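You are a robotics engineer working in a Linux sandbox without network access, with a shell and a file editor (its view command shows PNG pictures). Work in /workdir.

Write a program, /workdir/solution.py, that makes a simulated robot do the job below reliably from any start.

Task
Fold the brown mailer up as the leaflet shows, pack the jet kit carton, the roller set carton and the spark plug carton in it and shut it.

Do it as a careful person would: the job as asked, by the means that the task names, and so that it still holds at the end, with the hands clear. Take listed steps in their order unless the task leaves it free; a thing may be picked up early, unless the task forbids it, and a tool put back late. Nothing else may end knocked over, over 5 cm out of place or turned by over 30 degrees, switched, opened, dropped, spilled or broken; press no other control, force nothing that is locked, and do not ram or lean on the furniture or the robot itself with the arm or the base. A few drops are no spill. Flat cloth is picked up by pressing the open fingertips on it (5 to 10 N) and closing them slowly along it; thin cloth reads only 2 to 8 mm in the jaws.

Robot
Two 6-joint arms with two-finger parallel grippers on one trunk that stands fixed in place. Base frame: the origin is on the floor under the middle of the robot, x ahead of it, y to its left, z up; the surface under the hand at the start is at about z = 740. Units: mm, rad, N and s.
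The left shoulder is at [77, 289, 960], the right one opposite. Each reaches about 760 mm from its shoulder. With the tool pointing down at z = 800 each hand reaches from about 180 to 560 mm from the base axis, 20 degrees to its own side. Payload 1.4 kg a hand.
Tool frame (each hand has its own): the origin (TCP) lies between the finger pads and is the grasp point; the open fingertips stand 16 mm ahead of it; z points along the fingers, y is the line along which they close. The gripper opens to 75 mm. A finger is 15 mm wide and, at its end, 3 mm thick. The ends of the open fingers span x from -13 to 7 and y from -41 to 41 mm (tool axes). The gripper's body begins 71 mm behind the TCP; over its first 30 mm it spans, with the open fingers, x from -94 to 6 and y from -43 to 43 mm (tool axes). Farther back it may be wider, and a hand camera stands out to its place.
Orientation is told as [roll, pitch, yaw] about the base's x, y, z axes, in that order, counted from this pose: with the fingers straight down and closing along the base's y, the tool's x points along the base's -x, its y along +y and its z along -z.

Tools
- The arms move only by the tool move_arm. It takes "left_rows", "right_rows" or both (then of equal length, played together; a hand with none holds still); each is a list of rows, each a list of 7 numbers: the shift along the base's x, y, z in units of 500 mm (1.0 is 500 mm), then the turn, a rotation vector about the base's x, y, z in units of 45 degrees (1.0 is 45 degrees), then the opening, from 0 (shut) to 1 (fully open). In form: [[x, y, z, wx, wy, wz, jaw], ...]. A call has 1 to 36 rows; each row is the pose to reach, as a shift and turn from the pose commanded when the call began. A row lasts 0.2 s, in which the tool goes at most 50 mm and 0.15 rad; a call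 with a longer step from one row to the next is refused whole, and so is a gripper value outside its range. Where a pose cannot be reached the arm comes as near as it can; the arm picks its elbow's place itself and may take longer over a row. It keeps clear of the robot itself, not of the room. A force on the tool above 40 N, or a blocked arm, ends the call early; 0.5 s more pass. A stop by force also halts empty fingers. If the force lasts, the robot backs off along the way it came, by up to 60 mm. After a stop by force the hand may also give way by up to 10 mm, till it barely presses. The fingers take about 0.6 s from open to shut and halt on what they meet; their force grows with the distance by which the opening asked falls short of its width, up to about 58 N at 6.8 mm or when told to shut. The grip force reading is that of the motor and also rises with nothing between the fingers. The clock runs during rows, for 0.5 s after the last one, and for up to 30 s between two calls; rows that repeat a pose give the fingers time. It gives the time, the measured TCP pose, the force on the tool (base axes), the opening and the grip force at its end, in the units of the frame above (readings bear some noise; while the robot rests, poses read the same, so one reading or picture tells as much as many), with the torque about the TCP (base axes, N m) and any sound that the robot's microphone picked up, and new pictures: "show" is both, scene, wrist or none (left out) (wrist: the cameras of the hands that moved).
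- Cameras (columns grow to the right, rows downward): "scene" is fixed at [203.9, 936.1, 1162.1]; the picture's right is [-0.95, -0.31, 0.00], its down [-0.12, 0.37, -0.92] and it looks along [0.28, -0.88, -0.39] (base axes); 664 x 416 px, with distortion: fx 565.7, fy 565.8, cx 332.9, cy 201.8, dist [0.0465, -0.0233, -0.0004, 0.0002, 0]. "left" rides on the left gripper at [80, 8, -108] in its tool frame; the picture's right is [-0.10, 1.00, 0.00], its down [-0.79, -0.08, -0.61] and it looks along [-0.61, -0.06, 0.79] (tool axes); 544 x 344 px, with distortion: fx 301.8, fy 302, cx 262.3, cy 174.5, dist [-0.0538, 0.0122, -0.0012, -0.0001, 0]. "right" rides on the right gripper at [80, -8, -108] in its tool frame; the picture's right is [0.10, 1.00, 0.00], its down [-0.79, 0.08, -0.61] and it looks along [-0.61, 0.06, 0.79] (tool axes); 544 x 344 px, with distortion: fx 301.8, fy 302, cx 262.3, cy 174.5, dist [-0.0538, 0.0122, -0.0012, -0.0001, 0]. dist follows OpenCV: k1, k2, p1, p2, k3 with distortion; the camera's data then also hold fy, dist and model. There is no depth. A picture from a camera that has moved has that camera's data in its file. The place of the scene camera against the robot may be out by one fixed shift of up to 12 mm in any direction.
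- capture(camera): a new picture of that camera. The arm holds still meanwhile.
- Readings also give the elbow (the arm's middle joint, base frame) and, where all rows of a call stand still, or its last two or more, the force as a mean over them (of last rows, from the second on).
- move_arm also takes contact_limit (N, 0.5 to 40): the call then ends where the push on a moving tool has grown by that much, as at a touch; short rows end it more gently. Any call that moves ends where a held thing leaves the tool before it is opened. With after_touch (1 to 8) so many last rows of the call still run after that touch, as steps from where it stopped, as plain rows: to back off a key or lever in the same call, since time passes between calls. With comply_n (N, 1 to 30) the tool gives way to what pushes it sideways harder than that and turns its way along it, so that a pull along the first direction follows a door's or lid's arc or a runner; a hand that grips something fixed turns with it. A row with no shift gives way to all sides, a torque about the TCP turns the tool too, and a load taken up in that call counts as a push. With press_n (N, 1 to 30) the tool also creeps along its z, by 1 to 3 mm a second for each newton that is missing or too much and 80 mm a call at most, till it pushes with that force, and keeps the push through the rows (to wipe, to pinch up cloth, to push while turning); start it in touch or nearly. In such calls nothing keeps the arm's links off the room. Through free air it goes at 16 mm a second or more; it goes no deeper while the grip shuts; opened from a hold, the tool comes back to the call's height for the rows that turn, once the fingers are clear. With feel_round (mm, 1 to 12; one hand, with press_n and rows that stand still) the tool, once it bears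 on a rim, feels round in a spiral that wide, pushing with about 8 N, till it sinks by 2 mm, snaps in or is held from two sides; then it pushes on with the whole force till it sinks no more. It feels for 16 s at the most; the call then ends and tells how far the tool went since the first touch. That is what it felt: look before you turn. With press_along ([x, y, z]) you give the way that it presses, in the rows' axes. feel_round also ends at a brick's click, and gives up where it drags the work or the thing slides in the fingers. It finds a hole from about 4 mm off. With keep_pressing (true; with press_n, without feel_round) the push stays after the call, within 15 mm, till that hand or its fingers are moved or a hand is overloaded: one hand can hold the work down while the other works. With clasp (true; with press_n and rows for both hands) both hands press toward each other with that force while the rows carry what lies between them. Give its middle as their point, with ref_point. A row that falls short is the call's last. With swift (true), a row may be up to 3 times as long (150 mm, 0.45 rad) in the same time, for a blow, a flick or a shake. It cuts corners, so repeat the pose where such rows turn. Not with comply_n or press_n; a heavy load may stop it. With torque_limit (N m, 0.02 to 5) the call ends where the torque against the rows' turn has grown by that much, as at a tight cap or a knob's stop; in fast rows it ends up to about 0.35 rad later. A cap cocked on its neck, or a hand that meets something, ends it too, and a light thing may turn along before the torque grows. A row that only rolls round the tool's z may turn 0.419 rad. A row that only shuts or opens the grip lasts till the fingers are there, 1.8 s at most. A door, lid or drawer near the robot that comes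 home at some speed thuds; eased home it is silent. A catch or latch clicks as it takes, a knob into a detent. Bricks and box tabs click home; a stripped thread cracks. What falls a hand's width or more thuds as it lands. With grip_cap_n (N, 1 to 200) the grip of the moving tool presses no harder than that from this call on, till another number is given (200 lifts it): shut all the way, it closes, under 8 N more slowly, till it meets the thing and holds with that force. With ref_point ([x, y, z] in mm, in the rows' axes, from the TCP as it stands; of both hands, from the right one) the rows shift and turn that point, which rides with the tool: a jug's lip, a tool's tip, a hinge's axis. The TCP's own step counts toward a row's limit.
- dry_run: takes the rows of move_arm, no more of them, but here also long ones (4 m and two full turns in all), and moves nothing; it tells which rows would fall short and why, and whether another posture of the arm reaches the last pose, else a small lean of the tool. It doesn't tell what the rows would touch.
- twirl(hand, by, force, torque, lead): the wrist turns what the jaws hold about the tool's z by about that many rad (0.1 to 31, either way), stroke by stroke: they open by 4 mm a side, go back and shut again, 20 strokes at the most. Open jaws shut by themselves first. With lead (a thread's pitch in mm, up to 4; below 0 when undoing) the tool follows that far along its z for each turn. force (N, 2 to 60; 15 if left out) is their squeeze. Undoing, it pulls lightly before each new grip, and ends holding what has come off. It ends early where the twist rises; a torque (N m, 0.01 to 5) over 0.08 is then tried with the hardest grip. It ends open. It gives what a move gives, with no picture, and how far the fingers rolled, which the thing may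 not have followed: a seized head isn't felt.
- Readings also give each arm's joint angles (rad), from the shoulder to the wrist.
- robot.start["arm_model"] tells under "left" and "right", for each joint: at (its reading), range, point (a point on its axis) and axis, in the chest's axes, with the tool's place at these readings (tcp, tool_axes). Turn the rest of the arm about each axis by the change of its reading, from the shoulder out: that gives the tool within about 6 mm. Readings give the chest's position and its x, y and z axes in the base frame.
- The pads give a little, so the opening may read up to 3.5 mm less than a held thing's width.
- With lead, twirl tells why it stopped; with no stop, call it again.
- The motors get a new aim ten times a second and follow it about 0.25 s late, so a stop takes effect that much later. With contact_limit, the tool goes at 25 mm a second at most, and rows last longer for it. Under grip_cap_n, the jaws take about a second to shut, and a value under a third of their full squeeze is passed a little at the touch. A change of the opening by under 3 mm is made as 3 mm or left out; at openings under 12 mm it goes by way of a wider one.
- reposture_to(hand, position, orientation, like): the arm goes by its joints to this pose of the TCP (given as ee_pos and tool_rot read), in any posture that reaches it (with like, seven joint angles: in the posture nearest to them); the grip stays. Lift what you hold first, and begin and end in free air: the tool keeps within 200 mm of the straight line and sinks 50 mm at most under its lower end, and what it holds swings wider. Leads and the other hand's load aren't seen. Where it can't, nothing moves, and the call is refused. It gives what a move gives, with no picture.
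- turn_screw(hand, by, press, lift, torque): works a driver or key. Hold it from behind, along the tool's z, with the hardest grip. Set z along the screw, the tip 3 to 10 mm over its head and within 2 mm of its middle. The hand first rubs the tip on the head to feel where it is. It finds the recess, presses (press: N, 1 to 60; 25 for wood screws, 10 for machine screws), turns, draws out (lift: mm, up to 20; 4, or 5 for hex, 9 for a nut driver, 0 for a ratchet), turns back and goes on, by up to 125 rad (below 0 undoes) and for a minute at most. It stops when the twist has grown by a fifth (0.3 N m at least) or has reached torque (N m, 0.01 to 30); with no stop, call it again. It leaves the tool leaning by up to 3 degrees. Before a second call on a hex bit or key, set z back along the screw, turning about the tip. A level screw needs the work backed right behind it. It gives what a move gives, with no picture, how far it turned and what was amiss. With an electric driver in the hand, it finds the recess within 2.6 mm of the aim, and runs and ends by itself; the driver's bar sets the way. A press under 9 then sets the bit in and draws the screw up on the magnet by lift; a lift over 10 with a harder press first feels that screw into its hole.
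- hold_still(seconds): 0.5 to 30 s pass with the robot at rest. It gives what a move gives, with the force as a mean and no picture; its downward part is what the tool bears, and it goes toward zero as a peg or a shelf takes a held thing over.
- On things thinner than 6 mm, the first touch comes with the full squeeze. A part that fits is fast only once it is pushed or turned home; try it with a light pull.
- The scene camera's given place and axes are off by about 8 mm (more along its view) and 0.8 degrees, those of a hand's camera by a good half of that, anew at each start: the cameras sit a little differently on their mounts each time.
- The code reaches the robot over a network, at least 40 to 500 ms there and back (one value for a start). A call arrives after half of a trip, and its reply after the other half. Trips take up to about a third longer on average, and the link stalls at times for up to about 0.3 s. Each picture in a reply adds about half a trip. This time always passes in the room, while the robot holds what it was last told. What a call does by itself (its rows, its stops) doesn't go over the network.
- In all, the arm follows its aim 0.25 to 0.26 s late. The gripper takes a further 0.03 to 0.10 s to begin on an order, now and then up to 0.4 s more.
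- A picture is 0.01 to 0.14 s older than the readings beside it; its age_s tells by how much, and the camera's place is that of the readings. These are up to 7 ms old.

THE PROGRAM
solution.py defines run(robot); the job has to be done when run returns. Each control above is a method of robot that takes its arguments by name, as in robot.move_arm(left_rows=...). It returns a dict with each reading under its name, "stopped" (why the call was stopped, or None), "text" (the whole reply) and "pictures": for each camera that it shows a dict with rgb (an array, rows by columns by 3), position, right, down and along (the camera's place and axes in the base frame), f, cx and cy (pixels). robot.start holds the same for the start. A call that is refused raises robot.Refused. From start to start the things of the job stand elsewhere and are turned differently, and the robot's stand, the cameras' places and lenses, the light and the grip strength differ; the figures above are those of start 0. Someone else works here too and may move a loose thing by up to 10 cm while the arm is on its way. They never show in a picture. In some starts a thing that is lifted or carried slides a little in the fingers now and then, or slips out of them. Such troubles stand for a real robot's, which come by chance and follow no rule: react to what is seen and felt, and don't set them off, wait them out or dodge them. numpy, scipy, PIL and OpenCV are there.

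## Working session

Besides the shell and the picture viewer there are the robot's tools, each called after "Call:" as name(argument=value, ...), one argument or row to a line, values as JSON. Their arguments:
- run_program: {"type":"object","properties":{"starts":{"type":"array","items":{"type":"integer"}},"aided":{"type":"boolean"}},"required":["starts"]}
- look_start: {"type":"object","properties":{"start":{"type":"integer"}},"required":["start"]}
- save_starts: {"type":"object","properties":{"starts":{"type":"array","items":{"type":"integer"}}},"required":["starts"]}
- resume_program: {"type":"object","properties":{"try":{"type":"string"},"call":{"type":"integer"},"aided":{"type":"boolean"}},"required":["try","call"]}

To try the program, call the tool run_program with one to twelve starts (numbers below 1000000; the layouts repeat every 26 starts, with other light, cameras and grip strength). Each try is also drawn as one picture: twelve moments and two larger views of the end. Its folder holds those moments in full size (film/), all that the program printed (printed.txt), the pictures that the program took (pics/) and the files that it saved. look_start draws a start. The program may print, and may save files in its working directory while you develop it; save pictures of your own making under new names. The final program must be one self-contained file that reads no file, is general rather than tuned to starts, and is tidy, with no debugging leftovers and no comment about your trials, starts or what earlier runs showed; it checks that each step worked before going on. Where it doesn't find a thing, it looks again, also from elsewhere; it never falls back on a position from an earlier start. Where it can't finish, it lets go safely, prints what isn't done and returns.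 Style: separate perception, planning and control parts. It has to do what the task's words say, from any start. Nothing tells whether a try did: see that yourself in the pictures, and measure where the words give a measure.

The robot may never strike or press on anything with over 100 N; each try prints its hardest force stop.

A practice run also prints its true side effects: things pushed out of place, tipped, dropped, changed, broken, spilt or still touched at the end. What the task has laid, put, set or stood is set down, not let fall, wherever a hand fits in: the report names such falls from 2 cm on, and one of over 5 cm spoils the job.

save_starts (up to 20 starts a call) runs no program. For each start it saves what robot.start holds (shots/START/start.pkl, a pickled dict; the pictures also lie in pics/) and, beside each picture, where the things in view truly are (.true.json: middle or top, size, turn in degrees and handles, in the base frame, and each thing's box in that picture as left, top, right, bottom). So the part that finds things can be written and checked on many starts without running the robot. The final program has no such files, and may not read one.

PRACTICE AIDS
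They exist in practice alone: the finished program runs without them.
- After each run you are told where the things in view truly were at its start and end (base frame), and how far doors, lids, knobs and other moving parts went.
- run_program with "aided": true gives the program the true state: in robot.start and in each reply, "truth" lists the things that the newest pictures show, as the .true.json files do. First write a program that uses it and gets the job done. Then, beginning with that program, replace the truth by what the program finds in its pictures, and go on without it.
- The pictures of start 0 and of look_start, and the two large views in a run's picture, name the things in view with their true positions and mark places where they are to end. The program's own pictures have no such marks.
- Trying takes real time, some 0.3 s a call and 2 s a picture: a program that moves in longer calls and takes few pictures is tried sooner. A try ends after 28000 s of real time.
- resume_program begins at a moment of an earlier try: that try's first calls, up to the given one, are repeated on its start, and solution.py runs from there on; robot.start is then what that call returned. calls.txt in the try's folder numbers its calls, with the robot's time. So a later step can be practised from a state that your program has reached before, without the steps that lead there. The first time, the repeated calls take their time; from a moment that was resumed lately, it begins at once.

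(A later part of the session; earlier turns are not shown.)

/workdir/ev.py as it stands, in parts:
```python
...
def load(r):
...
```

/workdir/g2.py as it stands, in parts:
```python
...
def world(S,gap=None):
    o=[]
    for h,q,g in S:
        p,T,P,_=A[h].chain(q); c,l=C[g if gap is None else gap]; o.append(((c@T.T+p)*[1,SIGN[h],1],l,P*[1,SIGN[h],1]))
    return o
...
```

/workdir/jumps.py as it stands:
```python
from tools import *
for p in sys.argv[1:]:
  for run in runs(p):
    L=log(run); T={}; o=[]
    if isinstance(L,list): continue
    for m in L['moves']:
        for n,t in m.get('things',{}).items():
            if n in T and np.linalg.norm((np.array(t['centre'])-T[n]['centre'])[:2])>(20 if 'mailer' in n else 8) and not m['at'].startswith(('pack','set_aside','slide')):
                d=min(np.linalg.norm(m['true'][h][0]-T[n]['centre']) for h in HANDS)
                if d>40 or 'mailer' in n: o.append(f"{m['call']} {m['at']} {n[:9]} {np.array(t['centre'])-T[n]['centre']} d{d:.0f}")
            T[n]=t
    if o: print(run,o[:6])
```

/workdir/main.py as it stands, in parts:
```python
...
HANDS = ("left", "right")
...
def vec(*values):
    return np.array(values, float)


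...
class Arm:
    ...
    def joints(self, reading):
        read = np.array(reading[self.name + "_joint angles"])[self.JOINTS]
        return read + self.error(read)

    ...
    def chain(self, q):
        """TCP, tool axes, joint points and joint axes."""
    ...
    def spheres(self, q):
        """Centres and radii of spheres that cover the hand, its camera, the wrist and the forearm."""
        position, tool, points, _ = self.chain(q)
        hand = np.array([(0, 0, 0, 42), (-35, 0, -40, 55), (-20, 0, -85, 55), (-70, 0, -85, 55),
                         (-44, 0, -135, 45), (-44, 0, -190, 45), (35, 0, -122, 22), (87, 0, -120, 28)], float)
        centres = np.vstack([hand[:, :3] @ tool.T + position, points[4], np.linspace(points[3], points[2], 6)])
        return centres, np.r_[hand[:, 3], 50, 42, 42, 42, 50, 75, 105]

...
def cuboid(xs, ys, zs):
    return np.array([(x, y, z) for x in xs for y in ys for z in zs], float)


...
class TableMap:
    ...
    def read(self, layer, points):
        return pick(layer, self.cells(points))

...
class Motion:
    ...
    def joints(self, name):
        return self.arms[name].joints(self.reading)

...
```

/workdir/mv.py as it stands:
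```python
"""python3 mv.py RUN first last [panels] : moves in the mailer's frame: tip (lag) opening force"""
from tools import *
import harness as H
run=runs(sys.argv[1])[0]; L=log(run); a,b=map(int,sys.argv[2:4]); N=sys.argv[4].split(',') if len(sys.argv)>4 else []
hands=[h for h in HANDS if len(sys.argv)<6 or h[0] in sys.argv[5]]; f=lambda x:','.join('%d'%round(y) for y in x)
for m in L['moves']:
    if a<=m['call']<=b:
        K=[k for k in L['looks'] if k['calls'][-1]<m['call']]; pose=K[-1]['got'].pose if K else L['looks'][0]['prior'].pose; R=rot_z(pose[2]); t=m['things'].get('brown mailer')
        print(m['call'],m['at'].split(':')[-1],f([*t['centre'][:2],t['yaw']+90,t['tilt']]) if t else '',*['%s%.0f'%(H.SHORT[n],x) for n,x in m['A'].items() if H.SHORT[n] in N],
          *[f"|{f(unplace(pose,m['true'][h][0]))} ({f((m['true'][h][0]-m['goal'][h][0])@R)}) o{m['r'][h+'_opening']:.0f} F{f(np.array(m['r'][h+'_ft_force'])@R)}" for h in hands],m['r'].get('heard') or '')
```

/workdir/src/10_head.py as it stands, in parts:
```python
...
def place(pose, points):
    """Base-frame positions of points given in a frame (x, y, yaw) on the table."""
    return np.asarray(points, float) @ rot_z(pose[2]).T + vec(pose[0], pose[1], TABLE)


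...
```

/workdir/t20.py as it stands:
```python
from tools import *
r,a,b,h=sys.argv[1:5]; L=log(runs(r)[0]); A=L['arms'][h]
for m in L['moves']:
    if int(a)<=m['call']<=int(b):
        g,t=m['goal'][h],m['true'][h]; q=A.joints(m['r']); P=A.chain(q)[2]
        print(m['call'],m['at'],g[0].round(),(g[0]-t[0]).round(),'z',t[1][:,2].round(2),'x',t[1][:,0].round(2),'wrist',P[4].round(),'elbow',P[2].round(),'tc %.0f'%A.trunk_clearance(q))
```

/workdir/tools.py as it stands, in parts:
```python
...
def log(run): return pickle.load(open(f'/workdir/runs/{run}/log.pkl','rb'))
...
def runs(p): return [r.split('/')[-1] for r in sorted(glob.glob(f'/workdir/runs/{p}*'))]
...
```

View /workdir/runs/067_start205/film.png

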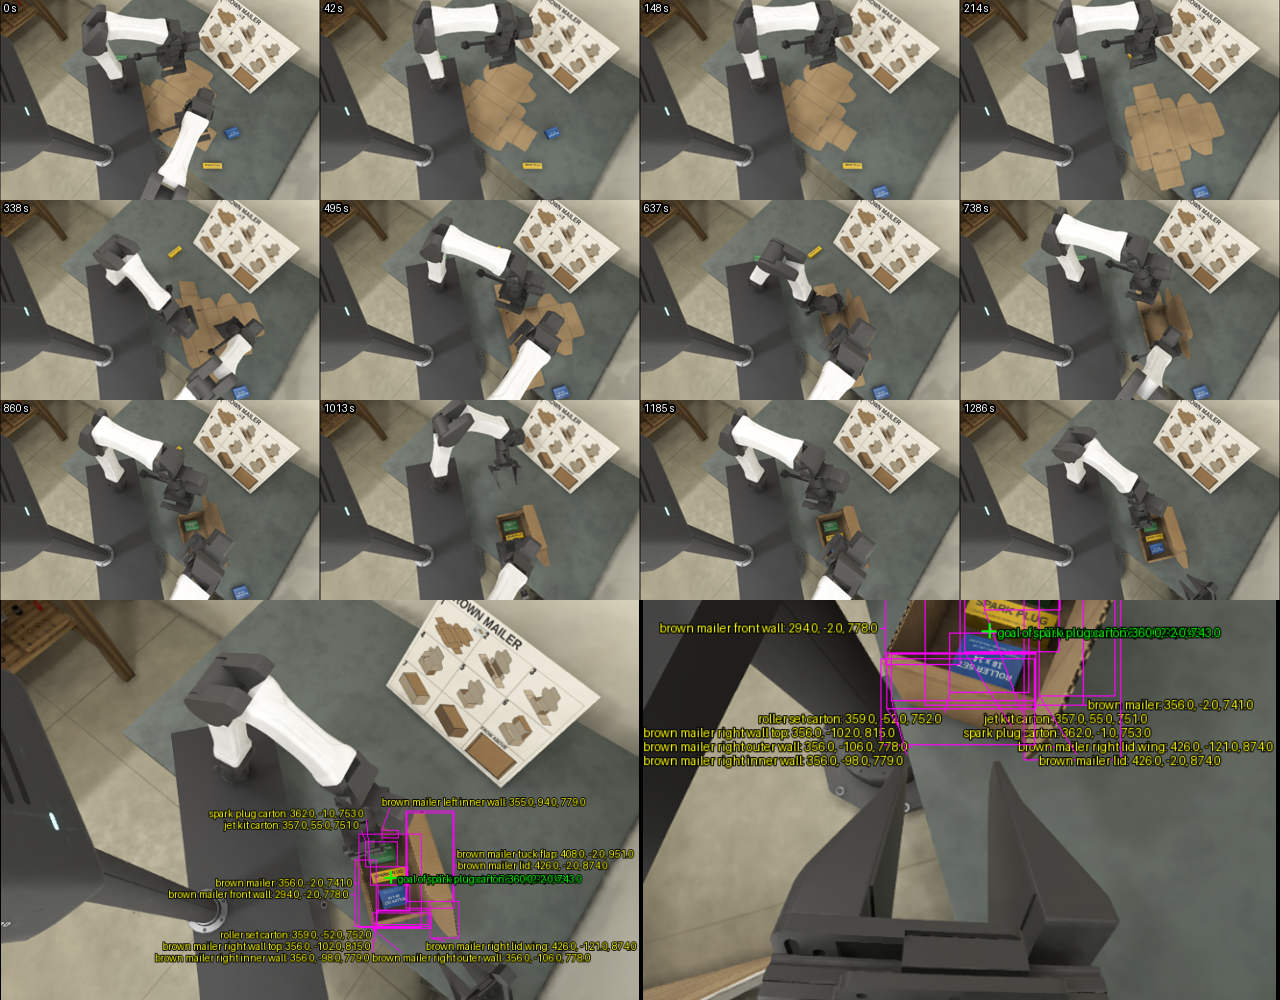

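```bash
cd /workdir && sed -n 1,150p src/50_plan.py; sed -n '/^class TableMap/,/^def /p' src/35_table.py; python3 t20.py 067_start192 459 462 right;  python3 t20.py 067_start201 32 37 right; grep -n "^# 1[45]" runs/067_start192/detail.txt; python3 t12.py 067_start205 067_start192 067_start201; cat t12.py
```

```text
# ======================================================================================================
# Planning
# ======================================================================================================

class World:
    """What is known to be where, and ways through it."""

    def __init__(self):
        self.mailer = self.table = None
        self.cartons, self.missed_grips = {}, []

    def obstacles(self):
        return self.mailer.rims() if self.mailer else np.zeros((1, 3))

    def clearances(self, arm, q, obstacles):
        """How far an arm is from the trunk's guard, the table, the obstacles and what stands on the table."""
        centres, radii = arm.spheres(q)
        room = self.table.read(self.table.room, centres) - radii if self.table else [99]
        return vec(arm.trunk_clearance(q) - 3, arm.lowest(q) - 15,
                   (cdist(centres, obstacles).min(1) - radii).min(), min(room))

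    def route(self, arms, start, end):
        """Joints of both arms to pass on the way from start to end, so as to keep clear of everything."""
        obstacles = self.obstacles()

        def clearances(both):
            own = [self.clearances(arm, q, obstacles) for arm, q in zip(arms, both)]
            return np.r_[own[0], own[1], arm_clearance(arms[0], both[0], arms[1], both[1])]

        needed = np.minimum(np.minimum(clearances(start), clearances(end)) - 4, 12)
        low, high = np.swapaxes([arm.limits() for arm in arms], 0, 1)
        moving = np.abs(end - start).max(1, keepdims=True) > 0
        random, best = np.random.default_rng(0), (-np.inf, None)
        for spread in np.linspace(0, 0.6, 80):
            via = (start + end) / 2
            via = np.where(moving, np.clip(via + spread * random.normal(size=via.shape), low, high), via)
            margin = np.inf
            for both in np.r_[np.linspace(via, start, 7)[:-1], np.linspace(via, end, 7)[1:-1]]:
                if margin > best[0]:
                    margin = min(margin, (clearances(both) - needed).min())
            if margin > best[0]:
                best = (margin, via)
            if margin >= 0:
                break
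        return best[1]


SIGHT_LINE = unit(vec(0, -0.25, 1))  # in camera axes: the middle of the part that the fingers leave free


def aim_camera(arm, world, eye, target, other):
    """Joints that bring a hand's camera near eye and let it look at target, clear of the other (arm, joints)."""
    obstacles = world.obstacles()

    def misses(q):
        position, axes = arm.camera(q)
        return np.r_[position - eye, 600 * (axes @ SIGHT_LINE - unit(target - position)),
                     60 * (arm.forward(q)[1][:, 2] + UP), 10 * q[5],
                     5 * np.minimum(world.clearances(arm, q, obstacles) - 25, 0),
                     5 * min(arm_clearance(arm, q, *other) - 40, 0)]

    low, high = arm.limits()
    seed = arm.posture(eye + vec(80, 0, -124), DOWNWARD, FINGERTIP)[0]
    return least_squares(misses, np.clip(seed, low + 0.06, high - 0.06), bounds=(low + 0.05, high - 0.05),
                         ftol=1e-3, diff_step=3e-3).x


def parked(arm):
    return arm.posture(vec(300, 300 * SIGN[arm.name], 990), DOWNWARD, FINGERTIP)[0]


def calibration_tour(arm, other, pose, count):
    """Postures, as different as can be, from which a hand's camera sees the flat blank."""
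    random = np.random.default_rng(count)
    low, high = arm.limits()
    middle = place(pose, vec(20, 50 * SIGN[arm.name], CARD))
    rest, other_q = parked(arm), parked(other)

    def free(start, end):
        return all(arm.trunk_clearance(q) > 25 and arm.lowest(q) > 40 and arm_clearance(arm, q, other, other_q) > 30
                   for q in np.linspace(start, end, 6)[1:])

    candidates = []
    for _ in range(20000):
        tip = middle + random.uniform([-220, -220, 70], [120, 220, 220])
        heading = np.degrees(np.arctan2(*(tip - arm.points[0])[1::-1]))
        pitch, roll, spin = random.uniform([-55, -40, -95], [25, 40, 95])
        axes = rot_z(heading) @ rot_y(pitch) @ rot_x(roll) @ rot_z(spin) @ DOWNWARD
        eye, line = tip + axes @ (arm.mount[0] - FINGERTIP), axes @ arm.mount[1] @ SIGHT_LINE
        wrist = tip + axes @ vec(-44, 0, -230)
        if (line[2] > -0.65 or eye[2] < TABLE + 170 or np.linalg.norm(wrist - arm.points[1]) > 520
                or np.linalg.norm(eye + line * (middle[2] - eye[2]) / line[2] - middle) > 110
                or SIGN[arm.name] * (wrist - middle)[1] > 200 and abs(wrist[1]) > 330):
            continue
        q, miss = arm.posture(tip, axes, FINGERTIP)
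        if miss < 0.5 and min((q - low).min(), (high - q).min()) > 0.05 and free(rest, q):
            candidates.append(q)
            if len(candidates) == 4 * count:
                break
    chosen = [rest]
    while candidates and len(chosen) <= count:
        spacing = [np.linalg.norm(np.array(chosen) - q, axis=1).min() for q in candidates]
        chosen.append(candidates.pop(int(np.argmax(spacing))))
    tour = [chosen.pop(0)]
    while chosen:
        q = chosen.pop(int(np.argmin([np.abs(q - tour[-1]).max() for q in chosen])))
        tour += [q] if free(tour[-1], q) else [rest, q]
    return tour[1:] + [rest]


BEST_POSE = vec(386, 0, 0)


def working_area(pose):
    """Polygons that the blank and the fingertips need free while it is folded."""
    strips = [mirrored([(-30, 295), (30, 295)]), mirrored([(85, 205), (145, 205)]), mirrored([(-165, 110), (0, 110)])]
    return [place(pose, at_height(polygon, 0)) for polygon in (OUTLINE, *strips)]


def roomy_pose(pose):
    """Where the mailer leaves the hands room before the trunk, once its lid is off the table."""
    return pose if pose[0] > BEST_POSE[0] - 14 else vec(BEST_POSE[0], pose[1], 0)


def swept_area(start, end):
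    return [footprint(pose) for pose in np.linspace(start, end, 12)] + working_area(end) + working_area(roomy_pose(end))


def working_pose(table, cartons):
    """A pose of the blank near the one that suits the arms best, on the table and clear of what stands there."""
    rim = at_height(border_samples(OUTLINE, 30.0)[0], 0)
    wrists = np.array([(u, v, 0) for u in (-100, 0, 60) for v in (-430, 430)])
    front_corners = np.array([(-61.5, -100, 0), (-61.5, 100, 0)])
    carton_corners = np.vstack([carton.footprint() for carton in cartons])

    def cost(pose):
        near = np.abs(unplace(pose, carton_corners))
        return (np.sum(((pose - BEST_POSE) / vec(12, 40, 6)) ** 2)
                + (max(0, 6 - table.read(table.room, place(pose, rim)).min()) / 1.5) ** 2
                + (max(0, 30 - table.read(table.room, place(pose, wrists)).min()) / 8) ** 2
                + (max(0, 15 - table.depth(place(pose, front_corners)).mean()) / 4) ** 2
                + min(2, (max(0, 10 - table.depth(place(pose, vec(-140, -60, 0)))) / 10) ** 2)
                + 1.5 * ((near[:, 0] < 80) & (near[:, 1] < 310)).reshape(-1, 4).any(1).sum())

    pose = BEST_POSE
    for step in (vec(25, 60, 8), vec(6, 15, 2)):
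        pose = min(pose + step * cuboid(*[range(-4, 5)] * 3), key=cost)
    return pose


class TableMap:
    """Which parts of the table are seen to be free, what stands on it, and where its front edge runs."""

    CELL, REACH, CENTRE = 5.0, 900.0, vec(350, 0)

    def __init__(self, views, colours, footprints):
        self.grid = table_grid(self.CENTRE, self.REACH, self.CELL)
        votes, counts = 0, 0
        for view in views:
            _, saturation, brightness = relative_colour(view.rgb, colours[view.camera], 2.0)
            pixels, seen = view.project(self.grid)
            seen &= (pick(view.hidden, pixels) == 0) & (unit(view.eye - self.grid)[..., 2] > 0.35)
            votes += seen[..., None] * pick(bare_table(saturation, brightness), pixels)
            counts += seen * np.where(pick(brightness, pixels) < -0.3, 0.2, 1)
        covered = self.distances(footprints) < 20
        free = self.table_top(*[((votes[..., k] > 0.4 * counts) | covered).astype(np.uint8) for k in (0, 1)])
        rows, columns = largest_border(free)[:, 0, ::-1].T
        self.inward, self.edge = self.front_edge(self.grid[rows, columns, :2])
        beyond = self.distances([cv2.convexHull(np.vstack(footprints)[:, :2].astype(np.float32))[:, 0]]) > 30
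        blocked = ((free == 0) & (counts >= 1) & beyond & (self.depth(self.grid) > 80)).astype(np.uint8)
        blocked = cv2.morphologyEx(blocked, cv2.MORPH_OPEN, np.ones((5, 5)))
        sideways = self.grid[..., :2] @ vec(-self.inward[1], self.inward[0])
        ends = np.percentile(sideways[free > 0], (0.1, 99.9))
        blocked |= (sideways < ends[0]) | (sideways > ends[1])  # beyond the table's ends there may be walls
        self.room = np.where(blocked, self.CELL - self.inset(blocked), self.inset(1 - blocked))
        self.support = self.inset(free)

    @staticmethod
    def table_top(bare, unbroken):
        """The bare cells, without the floor or walls of like colour that lie beyond an edge."""
        disc = cv2.getStructuringElement(cv2.MORPH_ELLIPSE, (9, 9))
        hull = cv2.convexHull(largest_border(cv2.morphologyEx(unbroken, cv2.MORPH_OPEN, disc)))
        within = cv2.dilate(cv2.fillPoly(np.zeros_like(bare), [hull], 1), np.ones((5, 5)))
        top = cv2.morphologyEx(cv2.morphologyEx(bare, cv2.MORPH_CLOSE, disc), cv2.MORPH_OPEN, disc) & within
        return cv2.fillPoly(np.zeros_like(top), [largest_border(top)], 1)

    @staticmethod
    def front_edge(border):
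        """The line facing the robot along which most of the free area's border runs."""
        best = (-1, None, None)
        for angle in range(-60, 61):
            inward = vec(cosd(angle), sind(angle))
            depths = np.sort(border @ inward)
            near = np.searchsorted(depths, depths + 15) - np.arange(len(depths))
            k = np.argmax(near - 0.5 * np.arange(len(depths)))
            if near[k] - 0.5 * k > best[0]:
                best = (near[k] - 0.5 * k, inward, depths[k] + 7)
        return best[1:]

    def depth(self, points):
        """How far points lie behind the front edge."""
        return points[..., :2] @ self.inward - self.edge

    def cells(self, points):
        return (np.asarray(points)[..., 1::-1] - self.CENTRE[::-1] + self.REACH) / self.CELL

    def read(self, layer, points):
        return pick(layer, self.cells(points))

    def distances(self, polygons):
        """A layer with the distance to the nearest of the polygons."""
        outside = np.ones(self.grid.shape[:2], np.uint8)
        for polygon in polygons:
            cv2.fillPoly(outside, [np.round(self.cells(polygon)).astype(np.int32)], 0)
        return self.inset(outside)

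    def inset(self, mask):
        return np.minimum(cv2.distanceTransform(mask, cv2.DIST_L2, 5), len(mask)) * self.CELL


Blob = namedtuple("Blob", "view centre vividness extents whole")
COMPASS = np.array([(cosd(angle), sind(angle)) for angle in range(0, 360, 10)])


def carton_blobs(view, hidden, table, name):
459 crease_wing:2234 [ 343. -155.  790.] [-4. -0. -6.] z [ 0.   0.4 -0.9] x [ 0.  -0.9 -0.4] wrist [ 382. -171.  987.] elbow [ 152. -261. 1210.] tc 124
460 crease_wing:2234 [ 343. -155.  790.] [-4. -0. -6.] z [ 0.   0.4 -0.9] x [ 0.  -0.9 -0.4] wrist [ 382. -171.  987.] elbow [ 152. -261. 1210.] tc 124
461 crease_wing:2235 [ 343. -155.  790.] [-4.  0. -6.] z [ 0.   0.4 -0.9] x [ 0.  -0.9 -0.4] wrist [ 381. -171.  987.] elbow [ 152. -261. 1210.] tc 123
32 calibrate:1618 [ 351. -155.  871.] [0. 0. 1.] z [ 0.5  0.1 -0.9] x [-0.6 -0.7 -0.4] wrist [ 321. -108. 1059.] elbow [  86. -278. 1222.] tc 101
34 calibrate:1618 [ 253. -270.  911.] [-1.  1.  1.] z [ 0.6  0.2 -0.8] x [ 0.1 -1.  -0.1] wrist [ 173. -239. 1081.] elbow [-115. -392. 1107.] tc 28
36 calibrate:1618 [ 449. -129.  824.] [ 1. -1. -2.] z [-0.3  0.6 -0.8] x [-0.3  0.7  0.6] wrist [ 550. -252.  930.] elbow [ 300. -276. 1101.] tc 184
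97:# 14 fold the left wing call 434 t None
105:# 15 fold the right wing call 470 t None
205 [386.  15.  -2.] 151 37; 192 [398. -90.   4.] 295 -44; 201 [398.  45.   2.] 252 5; from tools import *
import os
ims=[]
for r in [x for p in sys.argv[1:] for x in runs(p)]:
    if not os.path.exists(f'runs/{r}/states.pkl'): continue
    s=pickle.loads(pickle.load(open(f'runs/{r}/states.pkl','rb'))[0]['job']); w=s.world
    V=[v.register(s.scout.arms,None) for v in views(r) if v.camera in HANDS and v.d['tag'].startswith('find')][4:]
    t=TableMap(V,s.scout.colours,[c.footprint() for c in w.cartons.values()]+[footprint(w.mailer.pose)])
    print(r[9:],working_pose(t,w.cartons.values()),round(t.edge),round(np.degrees(np.arctan2(*t.inward[::-1]))),end="; ")
    im=np.dstack([(w.table.room>0)*200,(t.support>0)*200,(t.room>0)*200]).astype('u1')
    for c in w.cartons.values(): cv2.circle(im,t.cells(c.pose[:2]).astype(int),3,(255,0,0),-1)
    cv2.rectangle(im,t.cells([-161,-431]).astype(int),t.cells([161,431]).astype(int),(0,0,0))
    ims.append(cv2.resize(im[::-1,::-1][20:260],(200,160)))
montage(ims,6)
```

View /workdir/tmp/a.png

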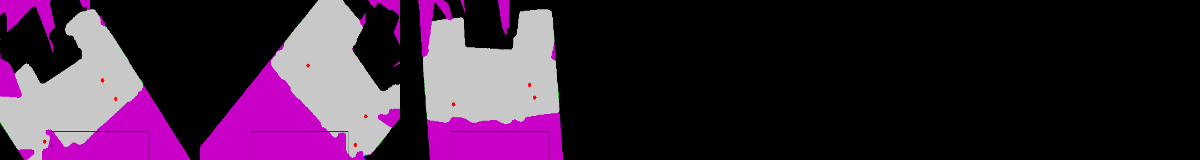

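```bash
cd /workdir && cat > tmp/t.py <<'E'
import sys; sys.path.insert(0,'/workdir')
from tools import *
for r in runs('065')+runs('066')+runs('067'):
    try: S=pickle.load(open(f'runs/{r}/states.pkl','rb'))
    except: continue
    s=pickle.loads(S[0]['job']); t=s.world.table; L=log(r); o={}; e=(1e9,)
    for m in L['moves']:
        for h in HANDS:
            A=L['arms'][h]; q=A.joints(m['r']); c,rad=A.spheres(q); d=(t.read(t.room,c)-rad); k=h[0]+' '+m['at'].split(':')[0]
            if d.min()<o.get(k,(10,))[0]: o[k]=(round(d.min()),int(d.argmin()))
            e=min(e,(round(A.chain(q)[2][2][0]),m['at'].split(':')[0]))
    print(r[9:],int(r[9:])%26,[int(t.read(t.room,place(vec(372,y,0),cuboid([150],(-350,350),[0]))).min()) for y in (0,40,80)],e,str(o).replace("'",''))
E
python3 tmp/t.py
```

```text
133 3 [24, 0, 0] (-117, 'calibrate') {r views_from: (-22, 3), l view_of: (-27, 0), l set_aside: (-47, 3), r calibrate: (-27, 8), r crease_back_ear: (-15, 3), l start_side_wall: (-20, 8), l roll_side_wall: (-41, 8), l pick_up: (-47, 3), l carrying: (-45, 3), l crease_wing: (-19, 5), l release_front_wall: (-19, 5), r crease_wing: (-27, 8)}
140 10 [303, 301, 269] (-80, 'calibrate') {l views_from: (-36, 1), l pick_up: (-24, 1), l carrying: (-20, 1)}
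144 14 [94, 54, 17] (-46, 'crease_tuck') {r calibrate: (4, 8), l views_from: (-18, 3), r slide_blank: (7, 3), l calibrate: (-20, 8), r start_front_wall: (-8, 3), r lever: (-8, 3), l crease_back_ear: (-2, 3), r crease_back_ear: (2, 3), l turn_back_wall: (-24, 8), l roll_side_wall: (-12, 8), l pick_up: (-36, 8), l carrying: (-28, 8), r crease_wing: (-35, 3)}
153 23 [0, 0, 0] (-10, 'views_from') {l park: (-26, 8), r park: (-105, 14), r calibrate: (-105, 14), l calibrate: (-55, 3), l views_from: (-21, 3), r views_from: (-58, 14), r pick_up: (-105, 14), l pick_up: (-22, 3), l carrying: (-25, 3), r carrying: (-105, 14), r set_aside: (-105, 14), r withdraw: (-105, 14)}
180 24 [65, 34, 15] (-45, 'crease_tuck') {r calibrate: (-39, 8), r views_from: (-55, 1), r view_of: (-55, 1), r set_aside: (-21, 14), l slide_blank: (-37, 3), l start_front_wall: (-47, 3), l lever: (-45, 8), l crease_front_wall: (2, 8), l crease_back_ear: (-35, 3), r crease_back_ear: (-40, 3), l turn_back_wall: (-52, 3), l pick_up: (-26, 3), l carrying: (-18, 3), l set_aside: (-27, 3), r pick_up: (-20, 14), r carrying: (-5, 14), l crease_wing: (6, 0), r crease_wing: (-47, 8)}
161 5 [-120, -151, -183] (-89, 'calibrate') {l park: (-52, 8), l calibrate: (-136, 8), l views_from: (-42, 3), l pick_up: (-50, 8), l carrying: (-50, 8), l set_aside: (-50, 8), l crease_back_ear: (-37, 8), l start_side_wall: (-73, 8), l roll_side_wall: (-54, 8), l pack: (-49, 8), l crease_wing: (-110, 8), l release_front_wall: (-102, 8)}
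162 6 [142, 118, 104] (-37, 'crease_tuck') {l calibrate: (-16, 3), l views_from: (8, 3), r start_front_wall: (9, 3), r lever: (8, 3), l crease_back_ear: (7, 3), l turn_back_wall: (-20, 8)}
163 7 [125, 85, 45] (-27, 'crease_tuck') {l views_from: (-9, 3), l roll_side_wall: (9, 14), r crease_wing: (6, 8)}
164 8 [51, 15, -25] (-95, 'calibrate') {r calibrate: (8, 8), l roll_side_wall: (-1, 14), r pick_up: (6, 8), l crease_wing: (1, 14), l release_front_wall: (5, 5), r crease_wing: (-5, 8)}
166 10 [-154, -182, -210] (-85, 'calibrate') {l park: (-75, 8), l calibrate: (-74, 8), l views_from: (-73, 3), l view_of: (-186, 8), l pick_up: (-133, 3), l carrying: (-132, 3), l set_aside: (-120, 1), l crease_back_ear: (-52, 8), l turn_back_wall: (1, 3), l start_side_wall: (-77, 8), l roll_side_wall: (-54, 8), l pack: (-73, 8), l withdraw: (-72, 8), l crease_wing: (-126, 8), l release_front_wall: (-79, 8), l crease_lid: (-15, 7)}
179 23 [-109, -76, -44] (-33, 'calibrate') {l park: (-37, 8), l calibrate: (-55, 8), r calibrate: (6, 8), l views_from: (-24, 3), r views_from: (-40, 3), l view_of: (-79, 8), r view_of: (-21, 1), l pick_up: (-39, 8), r pick_up: (-31, 3), l carrying: (-39, 8), r carrying: (-28, 3), l set_aside: (-39, 8), l slide_blank: (-143, 3), r start_front_wall: (-32, 3), r lever: (-31, 3), l crease_back_ear: (-128, 8), r crease_back_ear: (-5, 3), l crease_front_ear: (-24, 8), l turn_back_wall: (-119, 3), l trim_back_wall: (-6, 1), l roll_side_wall: (-26, 1), l raise_back_wall: (-9, 1), l withdraw: (-22, 1), l let_go: (0, 1), l slide_box: (6, 1)}
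187 5 [82, 51, 19] (-69, 'calibrate') {}
192 10 [61, 33, 6] (-82, 'calibrate') {r pick_up: (10, 3)}
193 11 [170, 162, 157] (-38, 'crease_tuck') {r calibrate: (3, 14)}
194 12 [244, 220, 180] (-67, 'calibrate') {}
197 15 [215, 175, 135] (-44, 'calibrate') {}
199 17 [241, 205, 165] (-66, 'calibrate') {}
200 18 [195, 235, 230] (-34, 'crease_tuck') {}
201 19 [170, 210, 250] (-115, 'calibrate') {}
202 20 [213, 175, 135] (-96, 'calibrate') {}
203 21 [195, 235, 220] (-33, 'crease_tuck') {}
205 23 [30, 53, 34] (-41, 'release_front_wall') {r crease_wing: (4, 8), r withdraw: (-2, 8), r views_from: (3, 8)}
207 25 [191, 195, 155] (-34, 'crease_tuck') {}
```

```bash
cd /workdir && sed -n 2026,2028p main.py; python3 mv.py 067_start207 306 330 bw,low,lwt,liw | cut -c1-140; grep -A12 "^RETRY" runs/067_start207/detail.txt | cut -c1-150; grep "^# 1[67]" runs/067_start197/detail.txt
```

```text
                stance.move([astride(16, 0, lean)] * 6, grip_cap_n=squeeze)
                stance.move([astride(16, 0, lean)] * 2 + [astride(9, 0, lean).pushing(0, -1.5, -12)] * 2, grip_cap_n=5)
                stance.move([astride(9, 14, lean).pushing(0, -1.5, -3)] * 3)
306 2019 397,4,1,0 low90 lwt99 liw58 |-1,90,21 (7,-3,11) o35 F-1,2,2 |-10,-98,36 (-2,1,1) o9 F-1,0,12 
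307 2022 397,3,1,0 low90 lwt83 liw80 |-2,92,22 (6,-3,10) o28 F0,1,2 |-10,-99,36 (-2,-1,1) o9 F0,-1,14 
310 2022 399,2,1,0 low90 lwt72 liw102 |-6,97,15 (2,-1,3) o20 F1,0,1 |-9,-100,36 (-2,-2,1) o9 F-2,-1,14 
313 2022 400,1,0,0 low90 lwt69 liw110 |-5,99,15 (3,-1,3) o13 F1,0,1 |-7,-100,36 (0,-1,1) o9 F-1,-2,12 
314 2026 400,1,0,0 low90 lwt69 liw111 |-5,99,16 (3,1,0) o10 F1,1,1 |-8,-100,36 (0,-2,1) o9 F0,-2,12 
315 2027 400,1,1,0 low90 lwt70 liw110 |-8,99,12 (0,1,3) o10 F1,1,14 |-7,-100,36 (0,-2,1) o9 F0,-1,12 
316 2028 403,2,1,1 low90 lwt69 liw110 |-6,99,10 (0,0,0) o14 F-1,0,0 |-3,-99,39 (0,0,0) o9 F0,1,0 
317 1501 402,2,1,0 low90 lwt69 liw110 |-10,102,8 (-4,3,-1) o30 F0,0,2 |-4,-99,39 (-1,0,0) o9 F0,0,0 
318 1501 402,2,0,0 low90 lwt69 liw110 |-10,102,8 (-4,3,-1) o30 F0,1,1 |-7,-100,37 (-3,-1,-1) o25 F0,0,0 
319 1507 402,2,0,0 low90 lwt69 liw110 |-27,100,126 (-6,3,-6) o30 F0,0,-2 |-7,-100,37 (-3,-1,-1) o25 F1,0,0 
320 1507 402,2,0,0 low90 lwt69 liw110 |-27,100,126 (-7,3,-6) o30 F1,0,0 |-25,-100,125 (-6,-1,-6) o25 F-2,-3,-2 
321 1577 402,2,0,0 lwt69 liw110 |-90,118,271 (-7,2,-4) o75 F-2,1,-3 |-88,-110,272 (-4,0,-5) o75 F2,1,0 
322 1577 402,2,0,0 lwt69 liw110 |-84,116,276 (-1,0,1) o75 F-1,0,0 |-88,-110,272 (-4,0,-5) o75 F-1,0,0 
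326 1955 402,2,0,0 lwt69 bw89 |-89,115,276 (-1,0,1) o75 F0,0,-1 |-38,-106,129 (-5,-1,-1) o38 F1,1,1 
327 1956 402,2,0,0 liw110 bw89 |-89,115,276 (-1,0,1) o75 F0,1,0 |-14,-99,34 (-6,1,-1) o38 F-2,-1,2 
328 1957 402,3,0,0 liw110 bw89 |-89,115,276 (-1,0,1) o75 F-1,0,0 |-14,-100,33 (-6,0,-2) o9 F0,0,7 
329 2014 402,3,0,0 lwt69 bw89 |-7,175,172 (1,0,1) o75 F2,0,3 |-14,-100,33 (-6,0,-2) o9 F-1,-1,8 
330 2015 402,3,0,0 low90 lwt69 liw110 |-6,175,63 (2,-1,3) o75 F0,2,4 |-14,-100,33 (-6,0,-2) o9 F-2,0,5 
RETRY stopped in row 2 (left hand): the force on the tool passed its limit at 44 N (the readings are from after the stop); the commanded pose is now t
agreement 0.91
 look 325 (401 3 0.5 t1) fw90 bw90 t2 lfe90 lbe90 low90 lwt83 liw97 rfe90 rbe90 row90 rwt83 riw97
   err [ 0.1  0.5 -0. ] t1 lwt+14 liw-13
 > 338 roll_side_wall:2028 heard: click, click
agreement 0.9
 look 344 (402 3 0.3 t1) fw90 bw90 t2 lfe90 lbe90 low90 lwt83 liw97 rfe90 rbe90 row90 rwt83 riw97
   err [ 0.9 -0.   0.1] t1
# 10 pack the jet kit carton call 344 t None
agreement 0.9
 look 355 (375 -0 0.2 t1) fw90 bw90 t2 lfe90 lbe90 low90 lwt83 liw97 rfe90 rbe90 row90 rwt83 riw97
   err [-0.  -0.1  0.1] t1
grip jet kit Grip(hand='left', turn=0, pitch=30, offset=0) 45.4
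# 16 crease the lid call 427 t None
# 17 shut the lid call 449 t None
```

```bash
cd /workdir && cat > t26.py <<'E'
from tools import *
for pre in sys.argv[1:]:
  for run in runs(pre):
    try: L=log(run)
    except Exception: continue
    A={}; cur=None; out=[]
    clicks=[int(l.split()[1]) for l in open(f'runs/{run}/detail.txt') if 'click' in l and l.startswith(' >')]
    for m in L['moves']:
        A.update(m['A'])
        if m['at'].startswith('roll_side_wall'):
            if cur is None: cur=[]; out.append(cur)
            cur.append((m,dict(A)))
        elif cur is not None: cur=None
    for c in out:
        h='left' if c[2][0]['r']['left_opening']>20 else 'right'
        print(run[9:],h[0],*['z%.0f/%.0f%s'%(m['true'][h][0][2]-740,a[h+' wall top'],'*'*any(p['call']<k<=m['call'] for k in clicks)) for (p,_),(m,a) in zip(c[5:-2],c[6:-1])],end=' || ')
    print()
E
python3 t26.py 065 066_start16 067
```

```text
133 r z17/69 z17/71 z15/72 z5/83* || 133 l z18/69 z18/69 z7/80* z8/81 || 

140 r z17/69 z17/70 z7/80* z8/82 || 140 l z14/80* || 
144 r z19/69 z18/72 z14/80* z6/86 || 144 l z18/69 z19/72 z11/80* z6/83 || 

180 r z17/69 z17/70 z14/71 z7/84* || 180 l z18/69 z19/69 z15/71 z7/84* || 
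161 r z16/69 z17/70 z4/81* z6/83 || 161 l z11/69 z13/71 z5/80* z6/81 || 
162 r z19/69 z19/70 z17/70 z7/81* || 162 l z17/69 z19/70 z16/71 z8/81* || 
163 r z17/69 z18/75 z6/80* z7/81 || 163 l z13/69 z15/73 z11/74 z6/83* || 
164 r z14/80* || 164 l z16/80* || 
166 r z17/69 z18/71 z8/80* z8/81 || 166 l z16/69 z16/71 z12/71 z6/84* || 
187 r z13/69 z14/70 z10/70 z5/84* || 187 l z15/69 z16/69 z10/80* z6/82 || 
192 r z17/69 z17/69 z7/80* z7/81 || 192 l z15/80* || 
193 r z16/69 z16/73 z14/74 z6/84* || 193 l z17/74 z16/78 z12/78 z6/82* || 
194 r z19/69 z18/70 z16/70 z6/84* || 194 l z13/80* || 
197 r z15/69 z15/69 z13/69 z7/84* || 197 l z14/80* || 
199 r z16/69 z16/70 z11/70 z6/82* || 199 l z15/70 z16/73 z12/73 z7/82* || 
200 r z14/69 z14/72 z8/80* z6/83 || 200 l z14/69 z15/70 z10/80* z6/85 || 
201 r z20/69 z20/70 z4/80* z6/82 || 201 l z19/69 z20/72 z16/73 z7/83* || 
202 r z15/80* || 202 l z14/69 z15/70 z13/71 z6/85* || 
203 r z17/69 z17/71 z16/71 z7/82* || 203 l z12/79 z14/80* z6/80 z7/82 || 
205 r z18/69 z18/71 z7/80* z8/82 || 205 l z15/80 z16/81* z13/81 z6/83 || 
207 r z17/69 z18/69 z15/70 z9/69 z15/72 z7/80* z7/82 || 207 l z15/69 z16/69 z12/70 || 207 l z13/69 z16/70 z11/71 z7/82* || 
```

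```bash
cd /workdir && python3 mv.py 067_start197 449 487 l,t | cut -c1-120 | awk 'NR<9 || NR%3==0'; grep -n "^# 9\|^RETRY no\|^# 10" runs/067_start187/detail.txt; python3 jumps.py 067_start197 | tail -3
```

```text
450 2176 366,6,13,0 l13 t67 |-33,147,127 (-3,4,-2) o9 F2,-2,1 |-113,-101,278 (0,0,-1) o74 F-1,0,-2 
451 2177 366,6,13,0 l13 t67 |-12,106,80 (-2,3,-1) o9 F0,3,1 |-113,-101,278 (0,0,-1) o74 F0,-1,-1 
452 2179 366,6,13,0 l13 t67 |-15,104,72 (-5,5,-2) o9 F-1,6,19 |-113,-101,278 (0,0,-1) o74 F0,0,0 
453 2285 366,6,13,0 l13 t67 |-15,104,72 (-5,4,-2) o9 F-1,4,17 |3,-134,241 (-1,1,0) o64 F0,0,0 
454 2286 366,6,13,0 l13 t67 |-15,104,72 (-5,4,-2) o9 F-2,4,18 |23,-25,232 (-2,0,1) o64 F3,1,2 
455 2287 366,6,13,0 l20 t84 |-15,104,72 (-5,4,-2) o9 F-1,4,18 |6,-28,180 (-9,-3,-7) o64 F4,0,3 
456 2287 366,6,13,0 l16 t85 |-15,104,72 (-5,4,-2) o9 F-1,4,17 |13,-26,185 (-1,-1,-2) o64 F5,0,1 
457 2287 366,6,13,0 l18 t99 |-15,104,72 (-5,4,-2) o9 F-1,5,18 |15,-26,173 (9,-1,2) o64 F1,0,3 
458 2287 366,6,13,0 l21 t96 |-15,104,72 (-5,4,-2) o9 F-1,4,18 |8,-26,169 (2,-1,-2) o64 F1,0,2 
461 2287 366,6,13,0 l30 t110 |-15,104,71 (-5,4,-3) o9 F0,3,17 |-4,-25,146 (5,0,2) o52 F1,-1,3 
464 2287 366,6,13,0 l48 t107 |-15,104,71 (-5,4,-3) o9 F0,4,17 |-22,-24,124 (-4,1,0) o52 F0,1,4 
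467 2287 366,6,13,0 l62 t109 |-15,104,71 (-5,4,-3) o9 F-1,4,18 |-29,-26,102 (-2,-1,-1) o52 F-1,0,3 
470 2287 366,6,13,0 l68 t110 |-15,104,71 (-5,4,-3) o9 F0,4,18 |-30,-26,90 (2,-1,2) o54 F-2,0,4 
473 2289 366,5,13,0 l74 t102 |-15,104,71 (-5,4,-3) o9 F0,4,17 |-46,-26,90 (-3,-1,-2) o65 F4,1,1 
476 2289 366,5,13,0 l80 t98 |-15,104,72 (-5,4,-2) o9 F-1,4,17 |-49,-27,85 (-4,-2,-3) o64 F0,-2,2 
479 2289 366,5,13,0 l81 t97 |-15,104,72 (-5,4,-2) o9 F-1,3,18 |-44,-23,81 (3,2,6) o64 F-3,-1,3 
482 2289 366,5,13,0 l82 t96 |-15,104,72 (-5,4,-2) o9 F-1,4,17 |-44,-25,78 (3,0,8) o64 F-4,-2,8 
486 2292 366,5,13,0 l91 t88 |-15,104,72 (-5,4,-2) o9 F-1,4,18 |-68,-65,176 (-1,0,-2) o64 F-1,0,-1 
61:# 9 roll the left side wall call 314 t None
65:RETRY no finger gets under the left side wall
76:# 10 pack the jet kit carton call 360 t None
067_start197 ['445 held_down:2182 brown mai [ -6.  23. 107.] d216', '445 held_down:2182 jet kit c [ -6.  23. 110.] d183', '445 held_down:2182 roller se [ -5.  23. 105.] d231', '445 held_down:2182 spark plu [ -6.  23. 107.] d208', '446 views_from:1577 jet kit c [   4.  -13. -110.] d169', '446 views_from:1577 roller se [   1.  -11. -105.] d202']
```

```bash
cd /workdir && python3 mv.py 067_start197 428 446 l,lw,lwt | cut -c1-130 | awk 'NR<5 || NR>12'; cat jumps.py | head -20; for r in runs/067_* runs/066_* runs/065_*; do python3 jumps.py $(basename $r) | cut -c1-230; done | grep -v "\[\]"
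```

```text
428 2176 370,-3,0,0 lwt80 lw98 l-9 |-32,143,129 (-2,0,0) o9 F3,-1,1 |-83,-114,278 (4,1,0) o75 F0,-1,-1 
429 2177 370,-3,0,0 lwt80 lw98 l-9 |-13,102,82 (-3,-1,1) o9 F0,0,2 |-83,-114,278 (4,1,0) o75 F0,0,-1 
430 2179 370,-2,0,0 lwt81 lw98 l-9 |-14,103,72 (-4,-1,-2) o8 F1,1,13 |-83,-114,278 (4,1,0) o75 F0,0,-1 
431 2253 370,-2,0,0 lwt81 lw98 l-9 |-15,103,71 (-5,-1,-3) o8 F1,0,14 |58,-154,206 (3,1,3) o0 F1,0,2 
443 2258 367,-1,-2,0 lwt88 lw98 l17 |-15,106,65 (-5,2,-9) o11 F0,0,13 |14,-154,216 (2,1,-1) o0 F2,0,1 
444 2182 366,1,-2,0 lwt88 lw98 l17 |-14,105,69 (-4,1,-5) o11 F2,-2,0 |14,-154,216 (2,1,-1) o0 F1,1,0 
445 2182 360,24,-2,3 lwt88 lw98 l17 |-18,123,180 (-8,9,-14) o11 F-4,1,-5 |14,-154,216 (2,1,-1) o0 F0,1,0 
446 1577 366,6,13,0 lwt88 lw98 l13 |-89,105,266 (-4,3,-3) o75 F4,-3,2 |-90,-116,277 (1,-1,-2) o74 F-3,-2,-4 thud
from tools import *
for p in sys.argv[1:]:
  for run in runs(p):
    L=log(run); T={}; o=[]
    if isinstance(L,list): continue
    for m in L['moves']:
        for n,t in m.get('things',{}).items():
            if n in T and np.linalg.norm((np.array(t['centre'])-T[n]['centre'])[:2])>(20 if 'mailer' in n else 8) and not m['at'].startswith(('pack','set_aside','slide')):
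                d=min(np.linalg.norm(m['true'][h][0]-T[n]['centre']) for h in HANDS)
                if d>40 or 'mailer' in n: o.append(f"{m['call']} {m['at']} {n[:9]} {np.array(t['centre'])-T[n]['centre']} d{d:.0f}")
            T[n]=t
    if o: print(run,o[:6])
067_start187 ['436 pick_up:2061 slide gui [33. 40.  0.] d398', '438 carrying:2074 slide gui [-33. -40.   0.] d439']
067_start192 ['481 crease_wing:2238 roller se [-10.   0.  -1.] d141']
067_start197 ['445 held_down:2182 brown mai [ -6.  23. 107.] d216', '445 held_down:2182 jet kit c [ -6.  23. 110.] d183', '445 held_down:2182 roller se [ -5.  23. 105.] d231', '445 held_down:2182 spark plu [ -6.  23. 107.] d208', 
067_start199 ['56 pick_up:2062 jet kit c [-10.  10.   0.] d60']
067_start202 ['58 pick_up:2051 jet kit c [-9. 19.  0.] d51', '60 pick_up:2056 jet kit c [-15.  31.   0.] d108']
066_start164 ['347 pick_up:2045 roller se [-45. -14.   0.] d50', '349 pick_up:2050 roller se [-43. -12.   0.] d116']
066_start179 ['502 roll_side_wall:2012 brown mai [11. 17.  2.] d92', '690 withdraw:1503 brown mai [-33. -27.  88.] d155', '691 views_from:1573 brown mai [ -7.  36. -51.] d209']
```

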